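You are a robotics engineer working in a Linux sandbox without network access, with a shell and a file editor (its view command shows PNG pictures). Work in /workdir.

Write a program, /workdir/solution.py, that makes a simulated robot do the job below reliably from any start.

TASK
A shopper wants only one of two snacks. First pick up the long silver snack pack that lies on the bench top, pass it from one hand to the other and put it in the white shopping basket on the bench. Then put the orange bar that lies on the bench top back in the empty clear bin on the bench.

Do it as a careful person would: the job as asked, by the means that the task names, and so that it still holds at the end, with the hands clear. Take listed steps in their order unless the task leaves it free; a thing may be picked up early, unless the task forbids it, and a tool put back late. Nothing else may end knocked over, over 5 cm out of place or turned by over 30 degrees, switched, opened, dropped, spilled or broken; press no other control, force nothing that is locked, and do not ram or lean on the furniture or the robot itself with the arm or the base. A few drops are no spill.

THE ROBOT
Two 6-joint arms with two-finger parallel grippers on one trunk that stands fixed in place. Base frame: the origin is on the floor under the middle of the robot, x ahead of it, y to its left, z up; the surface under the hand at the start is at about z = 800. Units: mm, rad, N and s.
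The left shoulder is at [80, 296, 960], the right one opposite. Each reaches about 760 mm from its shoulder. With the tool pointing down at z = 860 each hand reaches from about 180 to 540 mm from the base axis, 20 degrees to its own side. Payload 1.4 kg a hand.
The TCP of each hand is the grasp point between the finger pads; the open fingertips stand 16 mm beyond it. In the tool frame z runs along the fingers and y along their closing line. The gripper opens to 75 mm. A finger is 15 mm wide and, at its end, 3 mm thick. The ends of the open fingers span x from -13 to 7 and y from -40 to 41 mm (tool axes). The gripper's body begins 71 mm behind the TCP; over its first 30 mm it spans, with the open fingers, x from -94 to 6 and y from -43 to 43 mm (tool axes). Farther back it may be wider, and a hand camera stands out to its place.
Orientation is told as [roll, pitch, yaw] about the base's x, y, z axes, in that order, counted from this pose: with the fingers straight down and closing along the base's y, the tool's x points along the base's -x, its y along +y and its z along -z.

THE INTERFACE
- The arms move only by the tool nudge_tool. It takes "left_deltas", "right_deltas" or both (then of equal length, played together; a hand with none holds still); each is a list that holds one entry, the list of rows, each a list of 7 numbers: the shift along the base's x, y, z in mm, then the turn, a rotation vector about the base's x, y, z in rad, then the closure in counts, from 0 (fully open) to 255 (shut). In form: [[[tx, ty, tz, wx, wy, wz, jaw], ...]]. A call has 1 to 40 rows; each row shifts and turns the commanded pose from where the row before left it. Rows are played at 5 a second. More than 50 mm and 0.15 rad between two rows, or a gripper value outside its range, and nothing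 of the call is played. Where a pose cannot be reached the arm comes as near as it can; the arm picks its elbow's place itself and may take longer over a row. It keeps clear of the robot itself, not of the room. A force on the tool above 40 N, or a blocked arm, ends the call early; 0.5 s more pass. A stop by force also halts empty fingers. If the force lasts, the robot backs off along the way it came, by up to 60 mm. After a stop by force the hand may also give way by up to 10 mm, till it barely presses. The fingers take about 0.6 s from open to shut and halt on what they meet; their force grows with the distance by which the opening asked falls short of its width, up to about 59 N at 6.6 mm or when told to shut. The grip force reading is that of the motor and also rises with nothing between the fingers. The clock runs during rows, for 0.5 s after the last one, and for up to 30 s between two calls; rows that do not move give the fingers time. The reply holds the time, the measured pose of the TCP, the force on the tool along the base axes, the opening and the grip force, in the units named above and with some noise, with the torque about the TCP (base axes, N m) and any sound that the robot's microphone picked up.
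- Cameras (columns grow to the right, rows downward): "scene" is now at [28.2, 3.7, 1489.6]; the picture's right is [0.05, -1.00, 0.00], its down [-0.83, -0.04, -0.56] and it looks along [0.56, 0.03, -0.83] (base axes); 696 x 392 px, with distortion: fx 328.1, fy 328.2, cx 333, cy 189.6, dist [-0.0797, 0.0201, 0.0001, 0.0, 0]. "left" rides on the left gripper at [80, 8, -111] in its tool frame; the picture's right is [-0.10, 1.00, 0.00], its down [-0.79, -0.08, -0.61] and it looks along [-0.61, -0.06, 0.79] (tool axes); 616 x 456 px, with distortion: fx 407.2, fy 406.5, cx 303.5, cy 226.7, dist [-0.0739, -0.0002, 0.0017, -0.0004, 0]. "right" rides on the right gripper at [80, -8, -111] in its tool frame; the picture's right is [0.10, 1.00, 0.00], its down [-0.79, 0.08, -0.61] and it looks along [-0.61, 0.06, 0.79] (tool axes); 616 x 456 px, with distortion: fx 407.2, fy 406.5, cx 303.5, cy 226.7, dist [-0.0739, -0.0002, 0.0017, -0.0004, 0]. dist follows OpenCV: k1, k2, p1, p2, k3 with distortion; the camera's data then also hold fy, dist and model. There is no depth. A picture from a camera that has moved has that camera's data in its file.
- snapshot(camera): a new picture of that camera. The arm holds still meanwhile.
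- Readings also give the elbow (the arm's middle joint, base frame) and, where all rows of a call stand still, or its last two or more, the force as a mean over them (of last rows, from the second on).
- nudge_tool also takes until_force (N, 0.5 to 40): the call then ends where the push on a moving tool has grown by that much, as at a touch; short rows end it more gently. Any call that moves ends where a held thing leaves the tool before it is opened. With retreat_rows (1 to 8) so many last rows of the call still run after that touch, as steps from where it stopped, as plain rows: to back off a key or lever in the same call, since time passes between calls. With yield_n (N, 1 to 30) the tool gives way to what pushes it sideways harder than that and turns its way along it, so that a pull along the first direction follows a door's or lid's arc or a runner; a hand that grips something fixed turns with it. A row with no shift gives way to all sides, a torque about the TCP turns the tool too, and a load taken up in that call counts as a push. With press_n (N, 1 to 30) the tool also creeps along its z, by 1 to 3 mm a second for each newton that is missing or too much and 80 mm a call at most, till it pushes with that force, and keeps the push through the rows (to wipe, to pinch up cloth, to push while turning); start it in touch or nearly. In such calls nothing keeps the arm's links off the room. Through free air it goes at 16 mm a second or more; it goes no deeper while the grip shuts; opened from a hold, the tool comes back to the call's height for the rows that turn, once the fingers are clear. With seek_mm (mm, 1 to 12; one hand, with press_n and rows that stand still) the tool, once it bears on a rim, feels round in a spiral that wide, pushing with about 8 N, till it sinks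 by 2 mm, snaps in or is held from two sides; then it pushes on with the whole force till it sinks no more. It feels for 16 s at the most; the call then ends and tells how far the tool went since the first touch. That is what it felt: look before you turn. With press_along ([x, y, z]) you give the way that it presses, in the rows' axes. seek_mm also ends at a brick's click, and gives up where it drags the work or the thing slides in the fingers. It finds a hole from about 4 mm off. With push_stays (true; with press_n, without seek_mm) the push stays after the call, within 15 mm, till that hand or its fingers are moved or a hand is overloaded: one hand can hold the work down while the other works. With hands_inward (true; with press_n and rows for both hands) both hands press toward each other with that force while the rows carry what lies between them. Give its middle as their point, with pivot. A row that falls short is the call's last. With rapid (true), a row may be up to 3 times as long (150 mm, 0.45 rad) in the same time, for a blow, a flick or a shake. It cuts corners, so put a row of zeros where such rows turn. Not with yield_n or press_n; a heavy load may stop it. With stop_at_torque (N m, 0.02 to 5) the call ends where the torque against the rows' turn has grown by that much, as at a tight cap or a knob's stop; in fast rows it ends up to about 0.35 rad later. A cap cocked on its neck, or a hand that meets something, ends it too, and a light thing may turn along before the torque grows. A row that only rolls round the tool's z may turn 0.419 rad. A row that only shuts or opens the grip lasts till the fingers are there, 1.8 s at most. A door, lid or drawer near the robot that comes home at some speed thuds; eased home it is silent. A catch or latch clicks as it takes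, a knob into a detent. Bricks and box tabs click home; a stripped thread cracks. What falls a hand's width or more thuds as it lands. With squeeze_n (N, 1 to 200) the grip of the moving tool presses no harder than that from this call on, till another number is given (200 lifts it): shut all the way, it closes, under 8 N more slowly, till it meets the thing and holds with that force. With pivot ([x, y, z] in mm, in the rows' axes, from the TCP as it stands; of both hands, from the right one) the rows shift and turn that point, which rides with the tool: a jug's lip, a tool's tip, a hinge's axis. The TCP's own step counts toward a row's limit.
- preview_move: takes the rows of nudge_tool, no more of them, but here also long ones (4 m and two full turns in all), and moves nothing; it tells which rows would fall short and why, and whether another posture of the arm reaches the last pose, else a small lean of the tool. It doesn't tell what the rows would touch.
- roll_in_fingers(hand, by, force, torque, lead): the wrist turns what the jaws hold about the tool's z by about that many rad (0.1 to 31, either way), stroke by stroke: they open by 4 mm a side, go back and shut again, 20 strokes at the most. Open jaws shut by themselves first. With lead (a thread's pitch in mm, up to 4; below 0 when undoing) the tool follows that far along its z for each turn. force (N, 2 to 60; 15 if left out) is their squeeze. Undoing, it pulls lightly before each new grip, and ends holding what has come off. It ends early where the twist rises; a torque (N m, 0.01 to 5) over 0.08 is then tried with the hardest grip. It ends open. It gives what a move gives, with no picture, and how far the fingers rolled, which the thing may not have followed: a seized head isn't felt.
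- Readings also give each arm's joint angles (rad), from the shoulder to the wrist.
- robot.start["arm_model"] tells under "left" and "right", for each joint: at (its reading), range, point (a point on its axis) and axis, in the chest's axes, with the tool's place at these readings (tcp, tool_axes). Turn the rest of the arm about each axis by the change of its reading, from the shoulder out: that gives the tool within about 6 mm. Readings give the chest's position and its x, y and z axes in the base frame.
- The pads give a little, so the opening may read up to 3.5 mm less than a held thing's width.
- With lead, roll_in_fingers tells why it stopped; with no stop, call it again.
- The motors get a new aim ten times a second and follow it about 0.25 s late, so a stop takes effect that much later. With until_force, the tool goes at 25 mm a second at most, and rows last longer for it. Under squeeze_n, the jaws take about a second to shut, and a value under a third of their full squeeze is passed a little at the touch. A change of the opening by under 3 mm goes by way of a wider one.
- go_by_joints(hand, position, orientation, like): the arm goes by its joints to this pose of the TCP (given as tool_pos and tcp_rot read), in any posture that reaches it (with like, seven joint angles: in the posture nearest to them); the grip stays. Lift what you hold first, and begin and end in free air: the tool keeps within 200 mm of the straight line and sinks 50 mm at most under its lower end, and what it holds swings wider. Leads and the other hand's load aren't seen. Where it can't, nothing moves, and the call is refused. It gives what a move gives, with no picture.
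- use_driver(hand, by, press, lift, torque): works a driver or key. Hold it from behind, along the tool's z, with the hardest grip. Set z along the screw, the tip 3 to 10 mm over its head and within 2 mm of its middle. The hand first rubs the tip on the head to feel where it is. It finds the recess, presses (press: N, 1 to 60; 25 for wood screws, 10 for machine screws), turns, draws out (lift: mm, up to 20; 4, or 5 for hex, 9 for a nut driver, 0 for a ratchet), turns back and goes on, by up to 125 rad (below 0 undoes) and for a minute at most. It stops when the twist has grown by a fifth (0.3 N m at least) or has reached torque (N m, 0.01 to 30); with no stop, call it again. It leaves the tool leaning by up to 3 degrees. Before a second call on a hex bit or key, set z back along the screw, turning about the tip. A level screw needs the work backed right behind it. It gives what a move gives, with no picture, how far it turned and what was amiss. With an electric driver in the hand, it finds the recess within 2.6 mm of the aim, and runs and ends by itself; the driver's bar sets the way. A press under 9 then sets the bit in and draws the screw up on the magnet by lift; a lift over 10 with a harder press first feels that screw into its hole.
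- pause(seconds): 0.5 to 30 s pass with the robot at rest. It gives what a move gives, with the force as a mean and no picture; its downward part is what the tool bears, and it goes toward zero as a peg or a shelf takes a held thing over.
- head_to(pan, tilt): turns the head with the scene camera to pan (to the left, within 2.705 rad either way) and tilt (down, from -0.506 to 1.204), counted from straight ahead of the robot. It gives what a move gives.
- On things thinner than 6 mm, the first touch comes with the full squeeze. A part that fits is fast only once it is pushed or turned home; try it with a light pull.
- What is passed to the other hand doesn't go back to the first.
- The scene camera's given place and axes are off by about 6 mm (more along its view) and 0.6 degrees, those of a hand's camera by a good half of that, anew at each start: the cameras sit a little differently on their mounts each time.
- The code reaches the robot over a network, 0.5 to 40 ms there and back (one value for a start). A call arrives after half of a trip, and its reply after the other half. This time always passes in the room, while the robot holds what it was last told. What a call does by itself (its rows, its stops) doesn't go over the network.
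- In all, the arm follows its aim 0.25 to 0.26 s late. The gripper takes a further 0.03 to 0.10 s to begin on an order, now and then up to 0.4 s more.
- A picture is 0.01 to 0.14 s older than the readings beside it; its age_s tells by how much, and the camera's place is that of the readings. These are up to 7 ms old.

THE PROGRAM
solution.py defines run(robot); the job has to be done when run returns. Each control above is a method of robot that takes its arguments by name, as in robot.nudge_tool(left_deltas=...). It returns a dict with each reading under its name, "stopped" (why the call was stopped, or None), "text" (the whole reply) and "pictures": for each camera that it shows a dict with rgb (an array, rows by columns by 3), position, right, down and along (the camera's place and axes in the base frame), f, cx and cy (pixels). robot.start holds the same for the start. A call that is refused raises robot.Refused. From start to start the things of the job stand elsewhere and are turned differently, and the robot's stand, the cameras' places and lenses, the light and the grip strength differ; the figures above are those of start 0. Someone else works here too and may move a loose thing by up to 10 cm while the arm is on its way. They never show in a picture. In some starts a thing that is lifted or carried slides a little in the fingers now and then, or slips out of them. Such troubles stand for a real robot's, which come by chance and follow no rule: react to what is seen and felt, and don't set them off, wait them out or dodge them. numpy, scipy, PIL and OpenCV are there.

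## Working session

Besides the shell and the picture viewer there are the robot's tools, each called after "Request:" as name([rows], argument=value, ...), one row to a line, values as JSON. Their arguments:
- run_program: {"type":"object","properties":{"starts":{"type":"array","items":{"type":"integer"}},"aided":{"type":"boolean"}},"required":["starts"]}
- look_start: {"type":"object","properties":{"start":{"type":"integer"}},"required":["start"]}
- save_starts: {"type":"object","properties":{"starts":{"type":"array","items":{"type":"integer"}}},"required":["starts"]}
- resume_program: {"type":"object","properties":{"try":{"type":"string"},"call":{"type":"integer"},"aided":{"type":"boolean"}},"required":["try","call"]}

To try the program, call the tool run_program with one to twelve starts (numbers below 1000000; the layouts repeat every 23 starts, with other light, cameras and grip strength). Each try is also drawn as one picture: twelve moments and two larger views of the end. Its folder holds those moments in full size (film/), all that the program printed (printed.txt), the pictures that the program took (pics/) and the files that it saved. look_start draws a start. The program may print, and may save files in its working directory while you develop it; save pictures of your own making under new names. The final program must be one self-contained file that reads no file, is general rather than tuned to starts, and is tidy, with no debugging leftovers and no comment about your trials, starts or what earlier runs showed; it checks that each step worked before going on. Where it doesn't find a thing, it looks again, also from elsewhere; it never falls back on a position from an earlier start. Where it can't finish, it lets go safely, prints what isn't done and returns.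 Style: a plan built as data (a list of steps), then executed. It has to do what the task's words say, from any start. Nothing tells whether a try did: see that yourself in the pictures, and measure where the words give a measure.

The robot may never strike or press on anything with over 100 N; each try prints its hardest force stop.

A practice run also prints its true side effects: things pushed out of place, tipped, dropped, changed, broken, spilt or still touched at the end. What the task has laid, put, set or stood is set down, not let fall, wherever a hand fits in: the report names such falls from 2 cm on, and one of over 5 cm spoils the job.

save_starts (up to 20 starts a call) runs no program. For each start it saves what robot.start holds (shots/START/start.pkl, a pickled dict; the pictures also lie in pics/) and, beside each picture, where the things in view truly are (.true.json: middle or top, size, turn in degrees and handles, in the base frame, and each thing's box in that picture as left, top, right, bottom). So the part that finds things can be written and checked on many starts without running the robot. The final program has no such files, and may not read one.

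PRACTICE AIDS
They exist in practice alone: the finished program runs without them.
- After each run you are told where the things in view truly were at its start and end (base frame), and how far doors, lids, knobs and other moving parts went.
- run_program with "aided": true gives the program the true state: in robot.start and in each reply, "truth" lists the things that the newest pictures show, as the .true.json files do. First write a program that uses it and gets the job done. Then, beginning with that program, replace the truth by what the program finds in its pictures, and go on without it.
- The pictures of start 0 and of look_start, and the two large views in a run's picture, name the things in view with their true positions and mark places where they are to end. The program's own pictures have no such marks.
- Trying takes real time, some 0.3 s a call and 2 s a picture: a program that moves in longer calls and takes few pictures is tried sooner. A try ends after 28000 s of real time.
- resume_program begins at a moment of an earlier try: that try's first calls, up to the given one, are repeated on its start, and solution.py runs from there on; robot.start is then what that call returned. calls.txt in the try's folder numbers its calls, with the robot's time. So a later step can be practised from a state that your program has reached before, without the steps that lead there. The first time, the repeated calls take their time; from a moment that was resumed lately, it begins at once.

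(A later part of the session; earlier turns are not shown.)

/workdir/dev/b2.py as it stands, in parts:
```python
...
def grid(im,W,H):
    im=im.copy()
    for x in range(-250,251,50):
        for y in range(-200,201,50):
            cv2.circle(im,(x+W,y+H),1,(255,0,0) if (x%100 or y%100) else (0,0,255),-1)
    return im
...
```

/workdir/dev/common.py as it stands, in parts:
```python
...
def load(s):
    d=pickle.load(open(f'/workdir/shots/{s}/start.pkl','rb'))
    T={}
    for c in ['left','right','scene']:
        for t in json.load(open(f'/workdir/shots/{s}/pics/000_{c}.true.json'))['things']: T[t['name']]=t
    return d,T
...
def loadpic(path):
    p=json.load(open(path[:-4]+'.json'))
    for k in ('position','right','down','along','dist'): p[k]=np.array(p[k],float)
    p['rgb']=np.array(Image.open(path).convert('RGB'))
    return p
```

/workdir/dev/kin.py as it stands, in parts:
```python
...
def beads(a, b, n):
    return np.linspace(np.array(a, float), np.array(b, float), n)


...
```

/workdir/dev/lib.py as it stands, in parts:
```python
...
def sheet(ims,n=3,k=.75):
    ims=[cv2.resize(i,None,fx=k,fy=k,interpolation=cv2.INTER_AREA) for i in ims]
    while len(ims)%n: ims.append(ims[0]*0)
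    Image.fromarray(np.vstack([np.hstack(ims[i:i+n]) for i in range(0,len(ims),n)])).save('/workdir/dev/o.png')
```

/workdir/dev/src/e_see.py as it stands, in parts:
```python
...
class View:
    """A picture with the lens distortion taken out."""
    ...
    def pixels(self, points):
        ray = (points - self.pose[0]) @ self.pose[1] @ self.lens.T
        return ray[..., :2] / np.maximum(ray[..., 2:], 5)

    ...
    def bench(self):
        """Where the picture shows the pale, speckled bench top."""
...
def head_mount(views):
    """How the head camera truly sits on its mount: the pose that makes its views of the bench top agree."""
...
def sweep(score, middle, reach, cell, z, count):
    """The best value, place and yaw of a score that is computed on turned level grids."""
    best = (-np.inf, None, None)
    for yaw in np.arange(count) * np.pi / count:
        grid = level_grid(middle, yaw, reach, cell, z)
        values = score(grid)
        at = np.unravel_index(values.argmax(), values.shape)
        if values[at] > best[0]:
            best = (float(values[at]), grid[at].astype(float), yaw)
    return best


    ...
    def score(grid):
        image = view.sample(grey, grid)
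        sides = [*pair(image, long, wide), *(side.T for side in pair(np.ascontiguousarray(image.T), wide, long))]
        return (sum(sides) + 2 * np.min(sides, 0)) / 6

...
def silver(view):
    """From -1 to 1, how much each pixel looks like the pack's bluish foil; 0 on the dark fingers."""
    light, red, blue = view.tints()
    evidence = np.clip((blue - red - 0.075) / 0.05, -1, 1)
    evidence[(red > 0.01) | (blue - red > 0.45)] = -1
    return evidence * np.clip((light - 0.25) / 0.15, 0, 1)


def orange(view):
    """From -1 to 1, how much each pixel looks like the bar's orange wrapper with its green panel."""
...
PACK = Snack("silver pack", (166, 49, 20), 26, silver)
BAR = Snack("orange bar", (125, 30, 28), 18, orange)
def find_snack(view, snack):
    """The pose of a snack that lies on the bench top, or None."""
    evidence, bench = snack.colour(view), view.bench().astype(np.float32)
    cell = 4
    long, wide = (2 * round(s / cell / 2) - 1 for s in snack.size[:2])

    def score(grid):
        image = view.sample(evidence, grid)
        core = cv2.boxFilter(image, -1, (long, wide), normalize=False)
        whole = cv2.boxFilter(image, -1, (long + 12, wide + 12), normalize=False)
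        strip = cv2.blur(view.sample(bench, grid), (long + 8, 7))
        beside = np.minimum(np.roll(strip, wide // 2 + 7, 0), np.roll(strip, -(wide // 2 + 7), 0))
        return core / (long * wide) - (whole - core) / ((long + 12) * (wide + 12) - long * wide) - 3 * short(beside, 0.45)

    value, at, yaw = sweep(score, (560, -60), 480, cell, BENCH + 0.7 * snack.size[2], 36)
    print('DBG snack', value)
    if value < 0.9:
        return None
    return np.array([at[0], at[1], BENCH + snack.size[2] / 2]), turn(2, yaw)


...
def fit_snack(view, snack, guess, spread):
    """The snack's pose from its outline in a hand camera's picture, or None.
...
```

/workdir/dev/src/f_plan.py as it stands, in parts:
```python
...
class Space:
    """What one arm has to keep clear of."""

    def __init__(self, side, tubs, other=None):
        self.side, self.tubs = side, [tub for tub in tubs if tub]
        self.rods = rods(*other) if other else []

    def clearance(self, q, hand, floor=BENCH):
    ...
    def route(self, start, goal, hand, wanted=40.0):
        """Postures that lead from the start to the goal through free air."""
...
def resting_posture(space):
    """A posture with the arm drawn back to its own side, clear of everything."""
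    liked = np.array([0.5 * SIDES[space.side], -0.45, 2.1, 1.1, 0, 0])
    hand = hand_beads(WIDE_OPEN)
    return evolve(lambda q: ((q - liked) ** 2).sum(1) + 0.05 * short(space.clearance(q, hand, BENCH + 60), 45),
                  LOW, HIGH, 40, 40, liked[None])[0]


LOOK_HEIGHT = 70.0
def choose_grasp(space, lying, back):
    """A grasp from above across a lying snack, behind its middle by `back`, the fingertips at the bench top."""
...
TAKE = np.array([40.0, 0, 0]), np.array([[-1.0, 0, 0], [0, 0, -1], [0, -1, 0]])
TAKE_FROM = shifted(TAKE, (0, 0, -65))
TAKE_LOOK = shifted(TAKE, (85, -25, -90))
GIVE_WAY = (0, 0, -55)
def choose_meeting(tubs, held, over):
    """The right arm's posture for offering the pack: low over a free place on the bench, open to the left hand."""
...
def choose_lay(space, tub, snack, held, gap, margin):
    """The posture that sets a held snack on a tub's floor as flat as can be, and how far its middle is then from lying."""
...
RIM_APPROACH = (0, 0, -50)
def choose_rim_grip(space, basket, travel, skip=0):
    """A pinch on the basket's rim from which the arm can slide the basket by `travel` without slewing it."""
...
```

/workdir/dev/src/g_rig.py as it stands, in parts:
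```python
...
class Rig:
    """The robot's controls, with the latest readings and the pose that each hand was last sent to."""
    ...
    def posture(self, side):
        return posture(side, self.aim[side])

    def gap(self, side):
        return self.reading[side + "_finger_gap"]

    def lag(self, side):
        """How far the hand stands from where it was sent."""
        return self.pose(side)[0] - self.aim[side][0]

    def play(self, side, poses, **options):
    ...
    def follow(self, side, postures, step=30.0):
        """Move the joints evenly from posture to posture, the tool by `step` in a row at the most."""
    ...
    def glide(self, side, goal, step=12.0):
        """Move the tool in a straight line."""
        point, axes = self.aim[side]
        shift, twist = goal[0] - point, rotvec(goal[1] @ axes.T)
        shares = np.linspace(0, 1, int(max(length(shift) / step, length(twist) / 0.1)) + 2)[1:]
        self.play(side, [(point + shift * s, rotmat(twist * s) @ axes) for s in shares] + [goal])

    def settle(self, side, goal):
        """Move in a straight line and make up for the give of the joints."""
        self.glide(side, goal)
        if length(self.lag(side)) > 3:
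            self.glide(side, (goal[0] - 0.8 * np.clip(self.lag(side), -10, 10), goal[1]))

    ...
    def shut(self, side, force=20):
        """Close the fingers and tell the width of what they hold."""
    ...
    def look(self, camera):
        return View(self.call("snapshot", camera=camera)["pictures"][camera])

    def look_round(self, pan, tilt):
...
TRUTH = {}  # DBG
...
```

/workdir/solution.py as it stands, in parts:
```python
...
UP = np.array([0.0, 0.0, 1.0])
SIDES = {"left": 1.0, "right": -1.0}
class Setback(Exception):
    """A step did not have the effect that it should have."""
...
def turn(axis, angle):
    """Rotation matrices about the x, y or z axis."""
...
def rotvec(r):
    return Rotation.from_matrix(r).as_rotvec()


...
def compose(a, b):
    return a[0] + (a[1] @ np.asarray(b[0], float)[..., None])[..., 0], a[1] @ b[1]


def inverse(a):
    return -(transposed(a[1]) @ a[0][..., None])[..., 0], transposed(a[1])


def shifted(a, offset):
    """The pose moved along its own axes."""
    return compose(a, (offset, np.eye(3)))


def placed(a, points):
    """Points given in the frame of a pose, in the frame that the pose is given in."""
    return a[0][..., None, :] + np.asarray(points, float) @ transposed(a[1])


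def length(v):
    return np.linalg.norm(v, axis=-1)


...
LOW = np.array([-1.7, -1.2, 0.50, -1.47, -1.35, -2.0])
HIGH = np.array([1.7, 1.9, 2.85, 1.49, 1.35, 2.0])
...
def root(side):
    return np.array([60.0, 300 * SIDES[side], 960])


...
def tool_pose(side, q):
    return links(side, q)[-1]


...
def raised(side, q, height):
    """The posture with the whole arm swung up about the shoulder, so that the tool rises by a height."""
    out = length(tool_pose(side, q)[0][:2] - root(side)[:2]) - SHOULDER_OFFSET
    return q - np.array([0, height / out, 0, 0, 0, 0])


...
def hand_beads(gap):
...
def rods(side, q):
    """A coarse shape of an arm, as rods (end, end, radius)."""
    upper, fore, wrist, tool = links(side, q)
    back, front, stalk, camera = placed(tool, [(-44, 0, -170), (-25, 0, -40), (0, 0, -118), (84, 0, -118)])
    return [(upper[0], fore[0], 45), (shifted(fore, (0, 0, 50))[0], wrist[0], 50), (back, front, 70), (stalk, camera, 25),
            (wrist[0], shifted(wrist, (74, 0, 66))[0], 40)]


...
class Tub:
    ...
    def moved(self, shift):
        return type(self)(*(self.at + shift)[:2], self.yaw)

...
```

```bash
cd /workdir/dev; cat dbg.py lib.py common.py mont.py t3.py; cat ../solution.py | tail -60
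```

```text
FITS=[]
def debug_fit(view,snack,ev,guess,found):
    im=view.rgb.astype(np.uint8).copy(); e=np.repeat(((ev+1)*127).astype(np.uint8)[...,None],3,2).copy()
    for I in(im,e):
        for p,c in((guess,(255,255,0)),(found,(255,0,0))):
            cv2.polylines(I,[cv2.convexHull(view.pixels(placed(p,snack.corners)).astype(np.int32))],True,c,2)
    FITS.append(cv2.resize(np.hstack([im,e]),None,fx=.5,fy=.5,interpolation=cv2.INTER_AREA))
    if SAVE: cv2.imwrite(f'fit{len(FITS):02d}.png',FITS[-1][...,::-1])
SAVE=True
from common import *
import time,io,contextlib,glob,sys
exec(''.join(open(f).read() for f in sorted(glob.glob('/workdir/dev/src/*.py'))))
def ang(a,b,m=180): return (np.degrees(a)-b+m/2)%m-m/2
def report(v,T,what='bnpr'):
    f=io.StringIO(); o=''
    with contextlib.redirect_stdout(f):
        if 'b' in what:
            B=find_basket(v); b=T['bench shopping basket']
            o+=' basket '+(f"{(B.at-b['centre'])[:2].round()} {ang(B.yaw,b['yaw']):.0f}" if B else 'none')
        if 'n' in what:
            B=find_bin(v); b=T['rose cake bin']
            o+=' bin '+(f"{(B.at-b['centre'])[:2].round()} {ang(B.yaw,b['yaw']+90,360):.0f}" if B else 'none')
        for S,n,k in((PACK,'dried fish pack','p'),(BAR,'crisp bar','r')):
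          if k in what:
            P=find_snack(v,S); b=T[n]
            o+=' | '+(f"{(P[0]-b['centre'])[:2].round()} {ang(np.arctan2(P[1][1,0],P[1][0,0]),0):.0f}" if P else 'none')
    return o+str([round(float(l.split()[-1]),3) for l in f.getvalue().splitlines()])
exec(open('/workdir/dev/dbg.py').read()); SAVE=False
def sheet(ims,n=3,k=.75):
    ims=[cv2.resize(i,None,fx=k,fy=k,interpolation=cv2.INTER_AREA) for i in ims]
    while len(ims)%n: ims.append(ims[0]*0)
    Image.fromarray(np.vstack([np.hstack(ims[i:i+n]) for i in range(0,len(ims),n)])).save('/workdir/dev/o.png')
import pickle, json, numpy as np, cv2
from PIL import Image
def load(s):
    d=pickle.load(open(f'/workdir/shots/{s}/start.pkl','rb'))
    T={}
    for c in ['left','right','scene']:
        for t in json.load(open(f'/workdir/shots/{s}/pics/000_{c}.true.json'))['things']: T[t['name']]=t
    return d,T
def project(p,P):
    P=np.asarray(P,float)-p['position']
    z=P@np.asarray(p['along']); x=P@np.asarray(p['right'])/z; y=P@np.asarray(p['down'])/z
    k1,k2,p1,p2,k3=p['dist']; r=x*x+y*y; g=1+k1*r+k2*r*r+k3*r**3
    return np.stack([p['f']*(x*g+2*p1*x*y+p2*(r+2*x*x))+p['cx'], p['fy']*(y*g+p1*(r+2*y*y)+2*p2*x*y)+p['cy']],-1)
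def plane_view(p,o,ax,ay,us,vs):
    U,V=np.meshgrid(us,vs)
    P=np.asarray(o,float)+U[...,None]*np.asarray(ax,float)+V[...,None]*np.asarray(ay,float)
    uv=project(p,P).astype(np.float32)
    return cv2.remap(p['rgb'],uv[...,0],uv[...,1],cv2.INTER_CUBIC)
def loadpic(path):
    p=json.load(open(path[:-4]+'.json'))
    for k in ('position','right','down','along','dist'): p[k]=np.array(p[k],float)
    p['rgb']=np.array(Image.open(path).convert('RGB'))
    return p
import sys,glob,numpy as np,cv2
from PIL import Image
# usage: mont.py scale cols files...
k=float(sys.argv[1]); n=int(sys.argv[2]); fs=sys.argv[3:]
ims=[]
for f in fs:
    im=np.array(Image.open(f).convert('RGB')); im=cv2.resize(im,None,fx=k,fy=k,interpolation=cv2.INTER_AREA if k<1 else cv2.INTER_CUBIC)
    cv2.putText(im,'/'.join(f.split('/')[-3::2])[:-4],(2,12),0,.4,(255,0,0)); ims.append(im)
H=max(i.shape[0] for i in ims); W=max(i.shape[1] for i in ims)
ims=[np.pad(i,((0,H-i.shape[0]),(0,W-i.shape[1]),(0,0))) for i in ims]
while len(ims)%n: ims.append(ims[0]*0)
Image.fromarray(np.vstack([np.hstack(ims[i:i+n]) for i in range(0,len(ims),n)])).save('/workdir/dev/o.png')
from lib import *
ims=[]
for s in (17,1,6,37,20,34):
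    d,T=load(s); fs=sorted(glob.glob(f'../runs/008_start{s}/pics/*scene.png'))[2:]
    V=[View(loadpic(f)) for f in fs]; t=time.time()
    print(s,'raw',report(V[0],T))
    m=head_mount(V)
    for v in V: v.pose=compose(v.pose,m)
    print('  cal',report(V[0],T), report(V[4],T,'b'))
    v=V[0]; im=v.rgb.copy(); im[v.bench(),2]*=.4; ims.append(cv2.resize(im.astype(np.uint8),None,fx=.66,fy=.66,interpolation=cv2.INTER_AREA))
Image.fromarray(np.vstack([np.hstack(ims[:3]),np.hstack(ims[3:])])).save('o.png')

    def follow(self, side, postures, step=30.0):
        """Move the joints evenly from posture to posture, the tool by `step` in a row at the most."""
        poses, start = [], self.posture(side)
        for goal in postures:
            points, axes = tool_pose(side, np.linspace(start, goal, 21))
            rates = (20 * length(np.diff(points, axis=0)).max() / step, np.abs(goal - start).max() / 0.12,
                     20 * length(rotvec(axes[1:] @ transposed(axes[:-1]))).max() / 0.12)
            poses += zip(*tool_pose(side, np.linspace(start, goal, int(max(rates)) + 2)[1:]))
            start = goal
        self.play(side, poses + poses[-1:])

    def glide(self, side, goal, step=12.0):
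        """Move the tool in a straight line."""
        point, axes = self.aim[side]
        shift, twist = goal[0] - point, rotvec(goal[1] @ axes.T)
        shares = np.linspace(0, 1, int(max(length(shift) / step, length(twist) / 0.1)) + 2)[1:]
        self.play(side, [(point + shift * s, rotmat(twist * s) @ axes) for s in shares] + [goal])

    def settle(self, side, goal):
        """Move in a straight line and make up for the give of the joints."""
        self.glide(side, goal)
        if length(self.lag(side)) > 3:
            self.glide(side, (goal[0] - 0.8 * np.clip(self.lag(side), -10, 10), goal[1]))

    def open(self, side, opening=WIDE_OPEN):
        self.opening[side] = opening
        self.play(side, [self.aim[side]] * 3)

    def shut(self, side, force=20):
        """Close the fingers and tell the width of what they hold."""
        self.opening[side] = 0.0
        before = np.inf
        for _ in range(4):
            self.play(side, [self.aim[side]] * 2, squeeze_n=force)
            if before - self.gap(side) < 1:
                break
            before = self.gap(side)
        return self.gap(side)

    def look(self, camera):
        return View(self.call("snapshot", camera=camera)["pictures"][camera])

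    def look_round(self, pan, tilt):
        if np.abs(np.subtract(self.reading["head pan, tilt"], (pan, tilt))).max() > 0.02:
            self.call("head_to", pan=pan, tilt=tilt)
            self.call("pause", seconds=0.5)
        view = self.look("scene")
        view.pose = compose(view.pose, self.head_mount)
        return view


def run(robot):
    g=Rig(robot)
    B=find_basket(g.look_round(.45,.9))
    for side,other in(('right','left'),('left','right')):
        sp=Space(side,[B],(other,g.posture(other)))
        q=resting_posture(sp)
        g.follow(side,sp.route(g.posture(side),q,hand_beads(75)))
    for a in((0,.9),(-.5,.9),(0,.6),(0,1.18),(.5,.9)): g.look_round(*a)
```

```bash
cd /workdir/dev; python mont.py 1 2 ../runs/008_start1/pics/*scene.png >/dev/null; ls ../runs; ls ../runs/008_start1/pics; time python t3.py
```

```text
003_start19
004_start2
005_start3
006_start3
007_start1
007_start19
007_start3
008_start1
008_start17
008_start20
008_start34
008_start37
008_start6
000_left.json
000_left.png
000_right.json
000_right.png
000_scene.json
000_scene.png
003_scene.json
003_scene.png
009_scene.json
009_scene.png
012_scene.json
012_scene.png
015_scene.json
015_scene.png
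018_scene.json
018_scene.png
021_scene.json
021_scene.png
17 raw  basket [-1. -1.] 1 bin [ 3. -7.] 1 | [-4. -4.] 0 | [-4. -4.] 0[0.087, 1.642, 1.392]
DBG mount [-5.9  1.1  7.4 -0.   0.1  0.4] 3897 0.44
  cal  basket [ 0. -1.] 0 bin [-1.  1.] 1 | [-4.  0.] 0 | [-4.  4.] 0[0.09, 1.663, 1.414]  basket [ 1. -1.] 0[]
1 raw  basket [-26.  -2.] 1 bin [-18.  15.] 0 | [-10.  10.] 0 | [-10.  18.] 0[0.07, 1.434, 1.752]
DBG mount [  6.1  -6.6 -14.5   0.2   0.2   0.2] 4401 0.43
  cal  basket [0. 0.] 0 bin [-1.  0.] 0 | [-2.  2.] 0 | [-6.  6.] 0[0.105, 1.44, 1.699]  basket [ 0. -0.] 0[]
6 raw  basket [26. 21.] -1 bin [32.  9.] -0 | [12. 12.] 0 | [-188.  622.] 60[0.049, 1.484, 1.673]
DBG mount [ 6.6  4.   5.7 -0.4  0.2 -0.3] 4322 0.41
  cal  basket [6. 4.] -0 bin [2. 3.] 1 | [0. 4.] 0 | [-198.  604.] 60[0.096, 1.484, 1.689]  basket [6. 2.] -0[]
37 raw  basket [25. -3.] -0 bin [ 36. -20.] 0 | [ 16. -12.] 0 | [ 12. -16.] 0[0.049, 1.594, 1.398]
DBG mount [-4.6  7.6  5.4 -0.6 -0.6  0.1] 3814 0.4
  cal  basket [3. 1.] -1 bin [1. 0.] 0 | [0. 0.] 0 | [-4.  4.] 0[0.102, 1.593, 1.471]  basket [4. 1.] -1[]
20 raw  basket [ 7. 16.] 0 bin [ 6. 11.] 0 | [ 2. 14.] 0 | [ 2. 14.] 0[0.073, 1.234, 1.375]
DBG mount [ 4.6  2.9  2.2 -0.1  0.3  0.1] 3529 0.42
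  cal  basket [1. 3.] 0 bin [-2. -1.] 0 | [-2.  6.] 0 | [-6.  6.] 0[0.076, 1.222, 1.385]  basket [1. 2.] 0[]
34 raw  basket [-11.  -1.] -0 bin [-10.   4.] 0 | [-6.  4.] 0 | [-10.  12.] 0[0.108, 1.261, 1.589]
DBG mount [ 5.  -0.1 -5.7  0.4 -0.1  0.1] 3616 0.38
  cal  basket [1. 0.] -0 bin [ 0. -0.] 0 | [-2.  0.] 0 | [-6.  4.] 0[0.107, 1.257, 1.612]  basket [ 1. -0.] -0[]
real	0m17.286s
user	0m18.536s
sys	0m0.655s
```

View /workdir/start0/pics/000_scene.png

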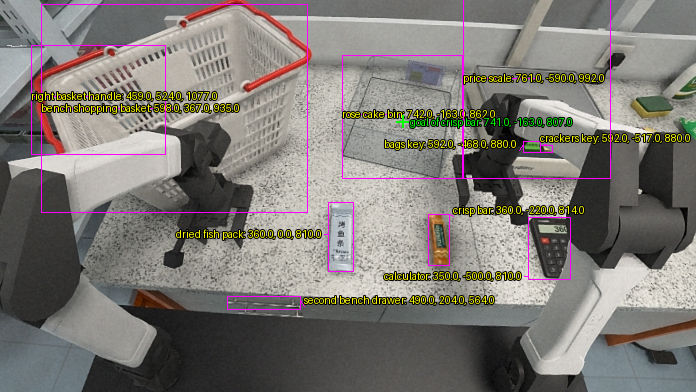

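```bash
cd /workdir/dev; cat > t5.py <<'E'
from lib import *
ims=[]
for s in (6,20):
    d,T=load(s); fs=sorted(glob.glob(f'../runs/008_start{s}/pics/*scene.png'))[2:]
    v=View(loadpic(fs[0])); im=v.rgb.copy(); ims.append(im.astype(np.uint8)); im[v.bench(),2]*=.4; im[orange(v)>0]=(255,0,255); im[silver(v)>0.5]=(0,255,255); ims.append(im.astype(np.uint8))
sheet(ims,2,1)
E
python t5.py
```

```text
(no output)
```

View /workdir/dev/o.png

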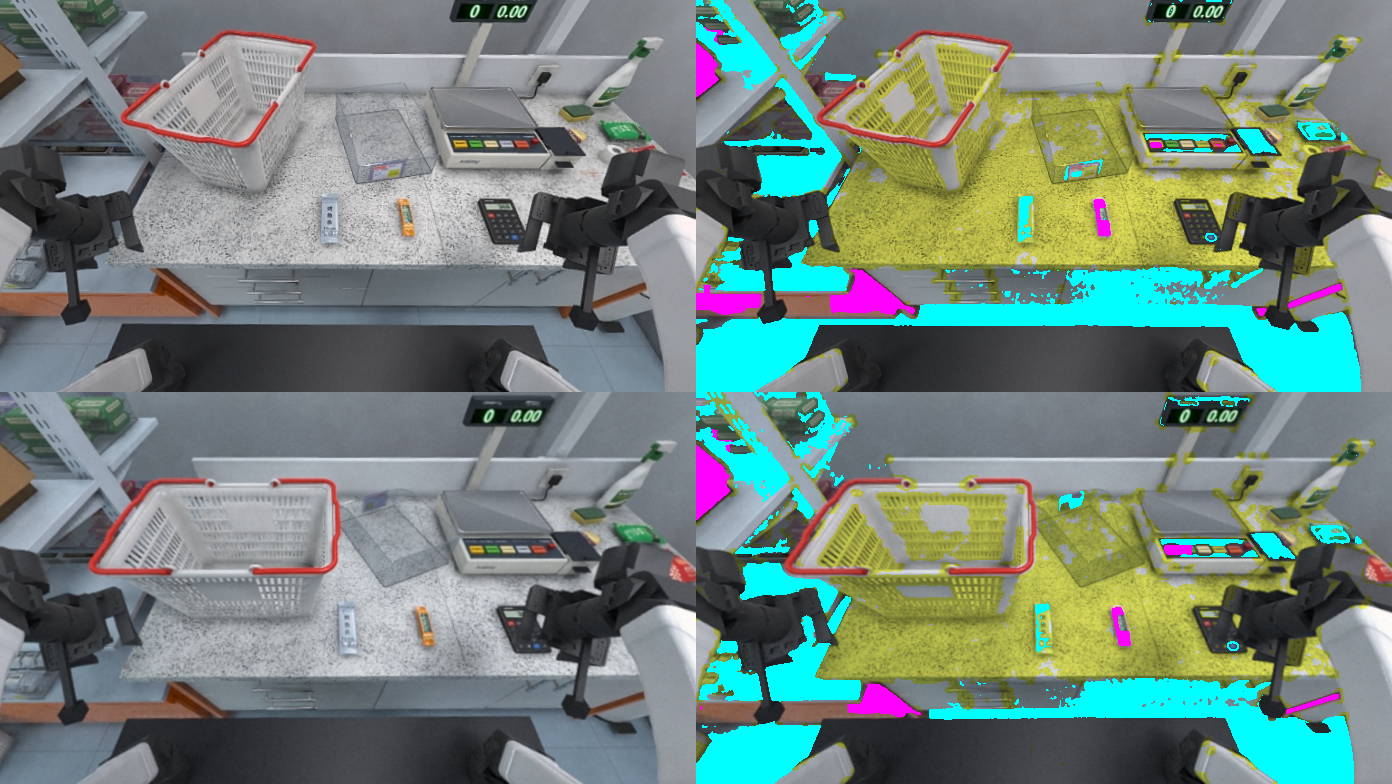

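```bash
cd /workdir/dev; python - <<'E'
import re
def sub(f,a,b):
    s=open(f).read(); assert s.count(a)==1,(f,a,s.count(a)); open(f,'w').write(s.replace(a,b))
sub('src/e_see.py','''        values = score(grid)
        at =''','''        values = np.where(length(grid[..., :2] - middle) < reach - 90, score(grid), -np.inf)
        at =''')
sub('src/e_see.py','(560, -60), 480, cell','(520, -20), 560, cell')
sub('src/f_plan.py','''    def __init__(self, side, tubs, other=None):
        self.side, self.tubs = side, [tub for tub in tubs if tub]
        self.rods = rods(*other) if other else []
''','''    def __init__(self, side, tubs, others=()):
        self.side, self.tubs, self.rods = side, list(tubs), list(others)
''')
sub('src/g_rig.py','''    def open(self, side''','''    def lower(self, side, poses):
        """Go down through poses a few mm apart until the hand no longer follows; tell whether that happened."""
        heights = [self.pose(side)[0][2]]
        for pose in poses:
            self.play(side, [pose])
            heights.append(self.pose(side)[0][2])
            if len(heights) > 3 and heights[-4] - heights[-1] < 3:
                return True
        return False

    def open(self, side''')
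E
cat > ed.py <<'E'
def sub(f,a,b):
    f='/workdir/dev/src/'+f
    s=open(f).read(); assert s.count(a)==1,(f,a,s.count(a)); open(f,'w').write(s.replace(a,b))
E
cat > src/h_job.py <<'E'
# ---------------------------------------------------------------- the job

HEAD_POSES = [(0.0, 0.9), (0.5, 0.9), (0.0, 1.18), (-0.5, 0.9), (0.0, 0.6)]
FINDERS = {"basket": find_basket, "bin": find_bin}
Load = namedtuple("Load", "snack pose width")


def other(side):
    return "left" if side == "right" else "right"


class Job:
    """What is known of the bench, and the steps. A step that finds its work done returns at once."""

    def __init__(self, robot):
        self.rig = Rig(robot)
        self.tubs = {}
        self.loads = {side: None for side in SIDES}
        self.drawn = np.zeros(3)
        self.stowed = []

    # ---- moving about

    def holds(self, side):
        load = self.loads[side]
        if load and self.rig.gap(side) < 6:
            print(f"The {load.snack.name} has slipped out of the {side} hand.")
            self.loads[side] = None
        return self.loads[side] is not None

    def space(self, side):
        q, load = self.rig.posture(other(side)), self.loads[other(side)]
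        others = rods(other(side), q)
        if load:
            ends = np.outer((-0.5, 0.5), (load.snack.size[0], 0, 0))
            others.append((*placed(compose(tool_pose(other(side), q), load.pose), ends), 25))
        return Space(side, self.tubs.values(), others)

    def travel(self, side, goal):
        load = self.loads[side]
        hand = hand_beads(load.width if load else self.rig.opening[side])
        if load:
            hand = np.vstack([hand, np.c_[placed(load.pose, load.snack.beads[:, :3]), load.snack.beads[:, 3]]])
        self.rig.follow(side, self.space(side).route(self.rig.posture(side), goal, hand), 20 if load else 30)

    def park(self, *sides):
        for side in sides:
            rest = resting_posture(self.space(side))
            if np.abs(rest - self.rig.posture(side)).max() > 0.1:
                self.travel(side, rest)

    # ---- looking

    def search(self, finder, *arguments):
        for head in HEAD_POSES:
            found = finder(self.rig.look_round(*head), *arguments)
            if found:
                return found
        return None

    def update(self, name):
        tub = self.search(FINDERS[name])
        if not tub:
            raise Setback(f"the {name} is not to be seen")
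        self.tubs[name] = tub
        print('DBG tub', name, tub.at.round(), round(np.degrees(tub.yaw)), truth(name))
        return tub

    def survey(self):
        self.update("basket")
        self.park("right", "left")
        views = [self.rig.look_round(*head) for head in reversed(HEAD_POSES)]
        self.rig.head_mount = compose(self.rig.head_mount, head_mount(views))
        for name in FINDERS:
            self.update(name)

    def check_load(self, side):
        """See how the snack sits in the hand now."""
        if not self.holds(side):
            raise Setback(f"the {side} hand is empty")
        load, tool = self.loads[side], self.rig.pose(side)
        closing = np.abs(load.pose[1][1])
        spread = np.r_[8 - 6 * closing, 0.04 + 0.12 * closing]
        seen = fit_snack(self.rig.look(side), load.snack, compose(tool, load.pose), spread)
        if seen:
            self.loads[side] = load._replace(pose=compose(inverse(tool), seen))
        print('DBG held', self.loads[side].pose[0], self.loads[side].pose[1].T.round(2).tolist(), compose(tool, self.loads[side].pose)[0], truth(load.snack.name))
        return self.loads[side].pose

    # ---- the steps

    def pick(self, side, snack, back):
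        if self.holds(side) or snack in self.stowed:
            return
        rig = self.rig
        self.park(side, other(side))
        rig.open(side)
        lying = self.search(find_snack, snack)
        if not lying:
            raise Setback(f"the {snack.name} is not to be seen on the bench")
        print('DBG lying', lying[0], lying[1][:, 0], truth(snack.name))
        point, axes = choose_grasp(self.space(side), lying, back)
        if lying[1][:, 0] @ axes[:, 0] > 0:
            lying = lying[0], lying[1] @ turn(2, np.pi)
        grasp = compose(inverse(lying), (point, axes))
        self.travel(side, posture(side, (point + UP * LOOK_HEIGHT, axes)))
        height = LOOK_HEIGHT
        for _ in range(6):
            seen = fit_snack(rig.look(side), snack, lying, np.array([14, 14, 6, 0.04, 0.04, 0.1]))
            if not seen:
                rig.glide(side, (rig.aim[side][0] + UP * 60, axes))
                raise Setback(f"the {snack.name} is no longer where it was")
            lying = seen[0], turn(2, np.arctan2(seen[1][1, 0], seen[1][0, 0]))
            point, axes = compose(lying, grasp)
            off = length((point - rig.pose(side)[0])[:2]) + 40 * length(rotvec(axes @ rig.pose(side)[1].T))
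            print('DBG seen', seen[0], seen[1][:, 0], round(off), truth(snack.name))
            if height < LOOK_HEIGHT and off < 12:
                break
            height = 35.0 if off < 30 else LOOK_HEIGHT
            rig.glide(side, (point + UP * height, axes))
        point[:2] -= 0.7 * rig.lag(side)[:2]
        rig.glide(side, (point + UP * 12, axes), 6)
        rig.lower(side, [(point + UP * h, axes) for h in range(8, -33, -4)])
        rig.glide(side, (rig.aim[side][0] + UP * 12, axes))
        width = rig.shut(side)
        centred = np.array([grasp[0][0], 0, grasp[0][2]]), grasp[1]
        if width < 0.7 * snack.size[2]:
            rig.open(side)
        else:
            self.loads[side] = Load(snack, inverse(centred), width)
        rig.glide(side, (point + UP * LOOK_HEIGHT, axes))
        self.check_load(side)

    def slide_basket(self, travel, attempt):
        """Pinch the rim with the left hand, slide the basket and see how far it went."""
        rig, basket = self.rig, self.tubs["basket"]
        grip = choose_rim_grip(self.space("left"), basket, travel, attempt)
        rig.open("left")
        self.travel("left", np.clip(posture("left", shifted(grip, RIM_APPROACH)), LOW, HIGH))
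        try:
            rig.glide("left", grip)
            if rig.shut("left", 30) > 6:
                rig.glide("left", (grip[0] + travel * (1 + 10 / length(travel)), grip[1]), 10)
                rig.glide("left", (grip[0] + travel, grip[1]))
                self.tubs["basket"] = basket.moved(travel)
        finally:
            rig.open("left")
            rig.glide("left", shifted(rig.aim["left"], RIM_APPROACH))
            self.park("left")
            self.drawn += self.update("basket").at - basket.at

    def bring_basket(self, drawn, tolerance):
        """Slide the basket until it stands this far from where it was found."""
        for attempt in range(4):
            if length(drawn - self.drawn) < tolerance:
                return
            self.slide_basket(drawn - self.drawn, attempt)
        raise Setback("the basket does not follow the hand")

    def draw_basket(self):
        """Where the left hand cannot reach the basket's floor, draw the basket nearer."""
        basket = self.update("basket")
        toward = (root("left") - basket.at) * (1, 1, 0)
        for far in range(0, 271, 30):
            travel = toward * far / length(toward)
            near = basket.moved(travel)
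            height = choose_lay(Space("left", [near]), near, PACK, inverse(TAKE), 45, 25)[1]
            print('DBG draw', far, round(height))
            if height < 21:
                break
        if far:
            tubs = [basket, near, self.tubs["bin"]]
            self.travel("right", choose_meeting(tubs, self.check_load("right"), self.rig.pose("right")[0]))
            self.bring_basket(self.drawn + travel, 25)

    def hand_over(self):
        rig = self.rig
        if self.holds("left") and not self.holds("right"):
            return
        self.park("left")
        rig.open("left")
        self.travel("right", choose_meeting(self.tubs.values(), self.check_load("right"), rig.pose("right")[0]))
        pack = compose(rig.pose("right"), self.check_load("right"))
        self.travel("left", posture("left", compose(pack, TAKE_LOOK)))
        seen = fit_snack(rig.look("left"), PACK, pack, np.array([10, 10, 10, 0.06, 0.08, 0.06]))
        if not seen:
            raise Setback("the left hand does not see the pack")
        rig.glide("left", compose(seen, TAKE_FROM), 20)
        rig.look("left")  # DBG
        rig.settle("left", compose(seen, TAKE))
        rig.look("left"), rig.look("right")  # DBG
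        width = rig.shut("left")
        if not 10 < width < 30:
            rig.open("left")
            rig.glide("left", compose(seen, TAKE_FROM))
            raise Setback("the left hand did not get hold of the pack")
        self.loads = {"left": Load(PACK, inverse(TAKE), width), "right": None}
        rig.open("right")
        rig.glide("right", shifted(rig.aim["right"], GIVE_WAY))
        self.park("right")

    def lay(self, side, snack, name, opening, margin):
        if snack in self.stowed:
            return
        rig, tub = self.rig, self.update(name)
        q, height = choose_lay(self.space(side), tub, snack, self.check_load(side), opening, margin)
        print('DBG lay', q, height)
        self.travel(side, raised(side, q, 50))
        self.check_load(side)
        rig.look_round(0, .9)  # DBG
        rig.follow(side, [raised(side, q, 16)], 6)
        rig.lower(side, [tool_pose(side, raised(side, q, h)) for h in range(12, -45, -4)])
        print('DBG down', truth(snack.name))
        rig.open(side, opening)
        self.loads[side] = None
        self.stowed.append(snack)
        rig.follow(side, [raised(side, q, 60)], 10)
        rig.look(side)  # DBG
        self.park(side)

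    def return_basket(self):
        if length(self.drawn):
            self.park("left")
            self.update("basket")
            self.bring_basket(np.zeros(3), 20)

    def withdraw(self):
        self.park("right", "left")


Step = namedtuple("Step", "aim action arguments back")

# After a setback the plan goes on from `back` steps earlier.
PLAN = [
    Step("find the basket and the bin", Job.survey, (), 0),
    Step("pick up the silver pack", Job.pick, ("right", PACK, 35), 0),
    Step("bring the basket within reach", Job.draw_basket, (), 1),
    Step("pass the pack to the left hand", Job.hand_over, (), 2),
    Step("have the pack in the left hand", Job.pick, ("left", PACK, 35), 0),
    Step("put the pack in the basket", Job.lay, ("left", PACK, "basket", 45, 25), 1),
    Step("have the basket in its place", Job.return_basket, (), 0),
    Step("pick up the orange bar", Job.pick, ("right", BAR, 20), 0),
    Step("put the bar in the bin", Job.lay, ("right", BAR, "bin", 48, 18), 1),
    Step("take the hands clear", Job.withdraw, (), 0),
]
TRIES = 4


def run(robot):
    job, setbacks, at = Job(robot), [0] * len(PLAN), 0
    while at < len(PLAN):
        step = PLAN[at]
        print('DBG ====', step.aim)
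        try:
            step.action(job, *step.arguments)
            at += 1
        except Setback as setback:
            print(f"Could not {step.aim}: {setback}.")
            setbacks[at] += 1
            if setbacks[at] == TRIES:
                return
            at -= step.back
E
cat > dbg.py <<'E'

FITS=[]
def debug_fit(view,snack,ev,guess,found):
    im=view.rgb.astype(np.uint8).copy(); e=np.repeat(((ev+1)*127).astype(np.uint8)[...,None],3,2).copy()
    for I in(im,e):
        for p,c in((guess,(255,255,0)),(found,(255,0,0))):
            cv2.polylines(I,[cv2.convexHull(view.pixels(placed(p,snack.corners)).astype(np.int32))],True,c,2)
    FITS.append(cv2.resize(np.hstack([im,e]),None,fx=.5,fy=.5,interpolation=cv2.INTER_AREA))
    if SAVE: cv2.imwrite(f'fit{len(FITS):02d}.png',FITS[-1][...,::-1]); print('DBG saved fit',len(FITS))
SAVE=True
def truth(name):
    t=TRUTH.get({'basket':'bench shopping basket','bin':'rose cake bin','silver pack':'dried fish pack','orange bar':'crisp bar'}[name])
    return f"TRUE {t['centre']} {t.get('yaw')} {t.get('size')}" if t else ''
E
cat > dbg_run.py <<'E'
import builtins
def print(*a):
    with open('log.txt','a') as f: builtins.print(*a,file=f)
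    if not str(a[0]).startswith('DBG'): builtins.print(*a)
E
cat > build.sh <<'E'
#!/bin/bash
cd /workdir/dev
if [ "$1" = final ]; then cat src/*.py | grep -v DBG | cat -s > /tmp/x.py; cat src/*.py | grep -v DBG | python -c "
import sys,re
s=re.sub(r'\n{4,}','\n\n\n',sys.stdin.read()).rstrip()+'\n'
open('/workdir/solution.py','w').write(s)"
else cat src/*.py dbg.py dbg_run.py > ../solution.py; fi
python -m py_compile ../solution.py && wc -l ../solution.py
E
chmod +x build.sh; ./build.sh; python t3.py | grep cal
```

```text
1056 ../solution.py
  cal  basket [ 0. -1.] 0 bin [-1.  1.] 1 | [-4.  0.] 0 | [-4.  4.] 0[0.09, 1.663, 1.414]  basket [ 1. -1.] 0[]
  cal  basket [0. 0.] 0 bin [-1.  0.] 0 | [-2.  2.] 0 | [-6.  6.] 0[0.105, 1.44, 1.699]  basket [ 0. -0.] 0[]
  cal  basket [6. 4.] -0 bin [2. 3.] 1 | [0. 4.] 0 | [-4.  4.] 0[0.096, 1.484, 1.484]  basket [6. 2.] -0[]
  cal  basket [3. 1.] -1 bin [1. 0.] 0 | [0. 0.] 0 | [-4.  4.] 0[0.102, 1.593, 1.471]  basket [4. 1.] -1[]
  cal  basket [1. 3.] 0 bin [-2. -1.] 0 | [-2.  6.] 0 | [-6.  6.] 0[0.076, 1.222, 1.385]  basket [1. 2.] 0[]
  cal  basket [1. 0.] -0 bin [ 0. -0.] 0 | [-2.  0.] 0 | [-6.  4.] 0[0.107, 1.257, 1.612]  basket [ 1. -0.] -0[]
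```

Request:
run_program(starts=[0], aided=true)

```text
start 0: the program ran to its end; ended at 220 s after 143 calls; force stops 0; side effects: none; picture: runs/009_start0/film.png
truly, at the start (base frame, mm): dried fish pack middle [360.0, 0.0, 810.0], turned -90.0 degrees; bench shopping basket middle [598.0, 367.0, 935.0], turned 132.0 degrees; crisp bar middle [360.0, -220.0, 814.0], turned -90.0 degrees; rose cake bin middle [742.0, -163.0, 862.0], turned 76.0 degrees; calculator middle [350.0, -500.0, 810.0], turned -90.0 degrees; bags key middle [592.0, -468.0, 880.0], slid to -0.0 (shut 0.0, open 3.0); crackers key middle [592.0, -517.0, 880.0], slid to -0.0 (shut 0.0, open 3.0); second bench drawer middle [490.0, 204.0, 564.0], slid to 0.0 (shut 0.0, open 455.0); right basket handle middle [459.0, 524.0, 1077.0], turned to -0.0 degrees (shut 0.0, open 120.0); price scale middle [761.0, -590.0, 992.0], turned -90.0 degrees
truly, at the end (base frame, mm): dried fish pack middle [576.0, 373.0, 829.0], turned 2.0 degrees; bench shopping basket middle [596.0, 362.0, 935.0], turned 128.0 degrees; crisp bar middle [756.0, -203.0, 818.0], turned -89.0 degrees; rose cake bin middle [742.0, -163.0, 862.0], turned 76.0 degrees; calculator middle [350.0, -500.0, 810.0], turned -90.0 degrees; right basket handle middle [467.0, 527.0, 1077.0], turned to -0.0 degrees (shut 0.0, open 120.0); bars key middle [592.0, -418.0, 880.0], slid to -0.0 (shut 0.0, open 3.0); bags key middle [592.0, -468.0, 880.0], slid to -0.0 (shut 0.0, open 3.0); crackers key middle [592.0, -517.0, 880.0], slid to -0.0 (shut 0.0, open 3.0); tare key middle [592.0, -567.0, 880.0], slid to -0.0 (shut 0.0, open 3.0); print key middle [592.0, -616.0, 880.0], slid to -0.0 (shut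 0.0, open 3.0)
truly, parts that move: bags key slides from 0 (shut) to 3 (open) mm: -0 at the start, -0 to -0 on the way, -0 at the end; crackers key slides from 0 (shut) to 3 (open) mm: -0 at the start, -0 to -0 on the way, -0 at the end; second bench drawer slides from 0 (shut) to 455 (open) mm: 0 at the start, 0 to 0 on the way, 0 at the end; right basket handle turns from 0 (shut) to 120 (open) degrees: -0 at the start, -0 to -0 on the way, -0 at the end; bars key slides from 0 (shut) to 3 (open) mm: -0 at the start, -0 to -0 on the way, -0 at the end; tare key slides from 0 (shut) to 3 (open) mm: -0 at the start, -0 to -0 on the way, -0 at the end; print key slides from 0 (shut) to 3 (open) mm: -0 at the start, -0 to -0 on the way, -0 at the end; right carton flap turns from 0 (shut) to 270 (open) degrees: 12 at the start, 12 to 12 on the way, 12 at the end
```

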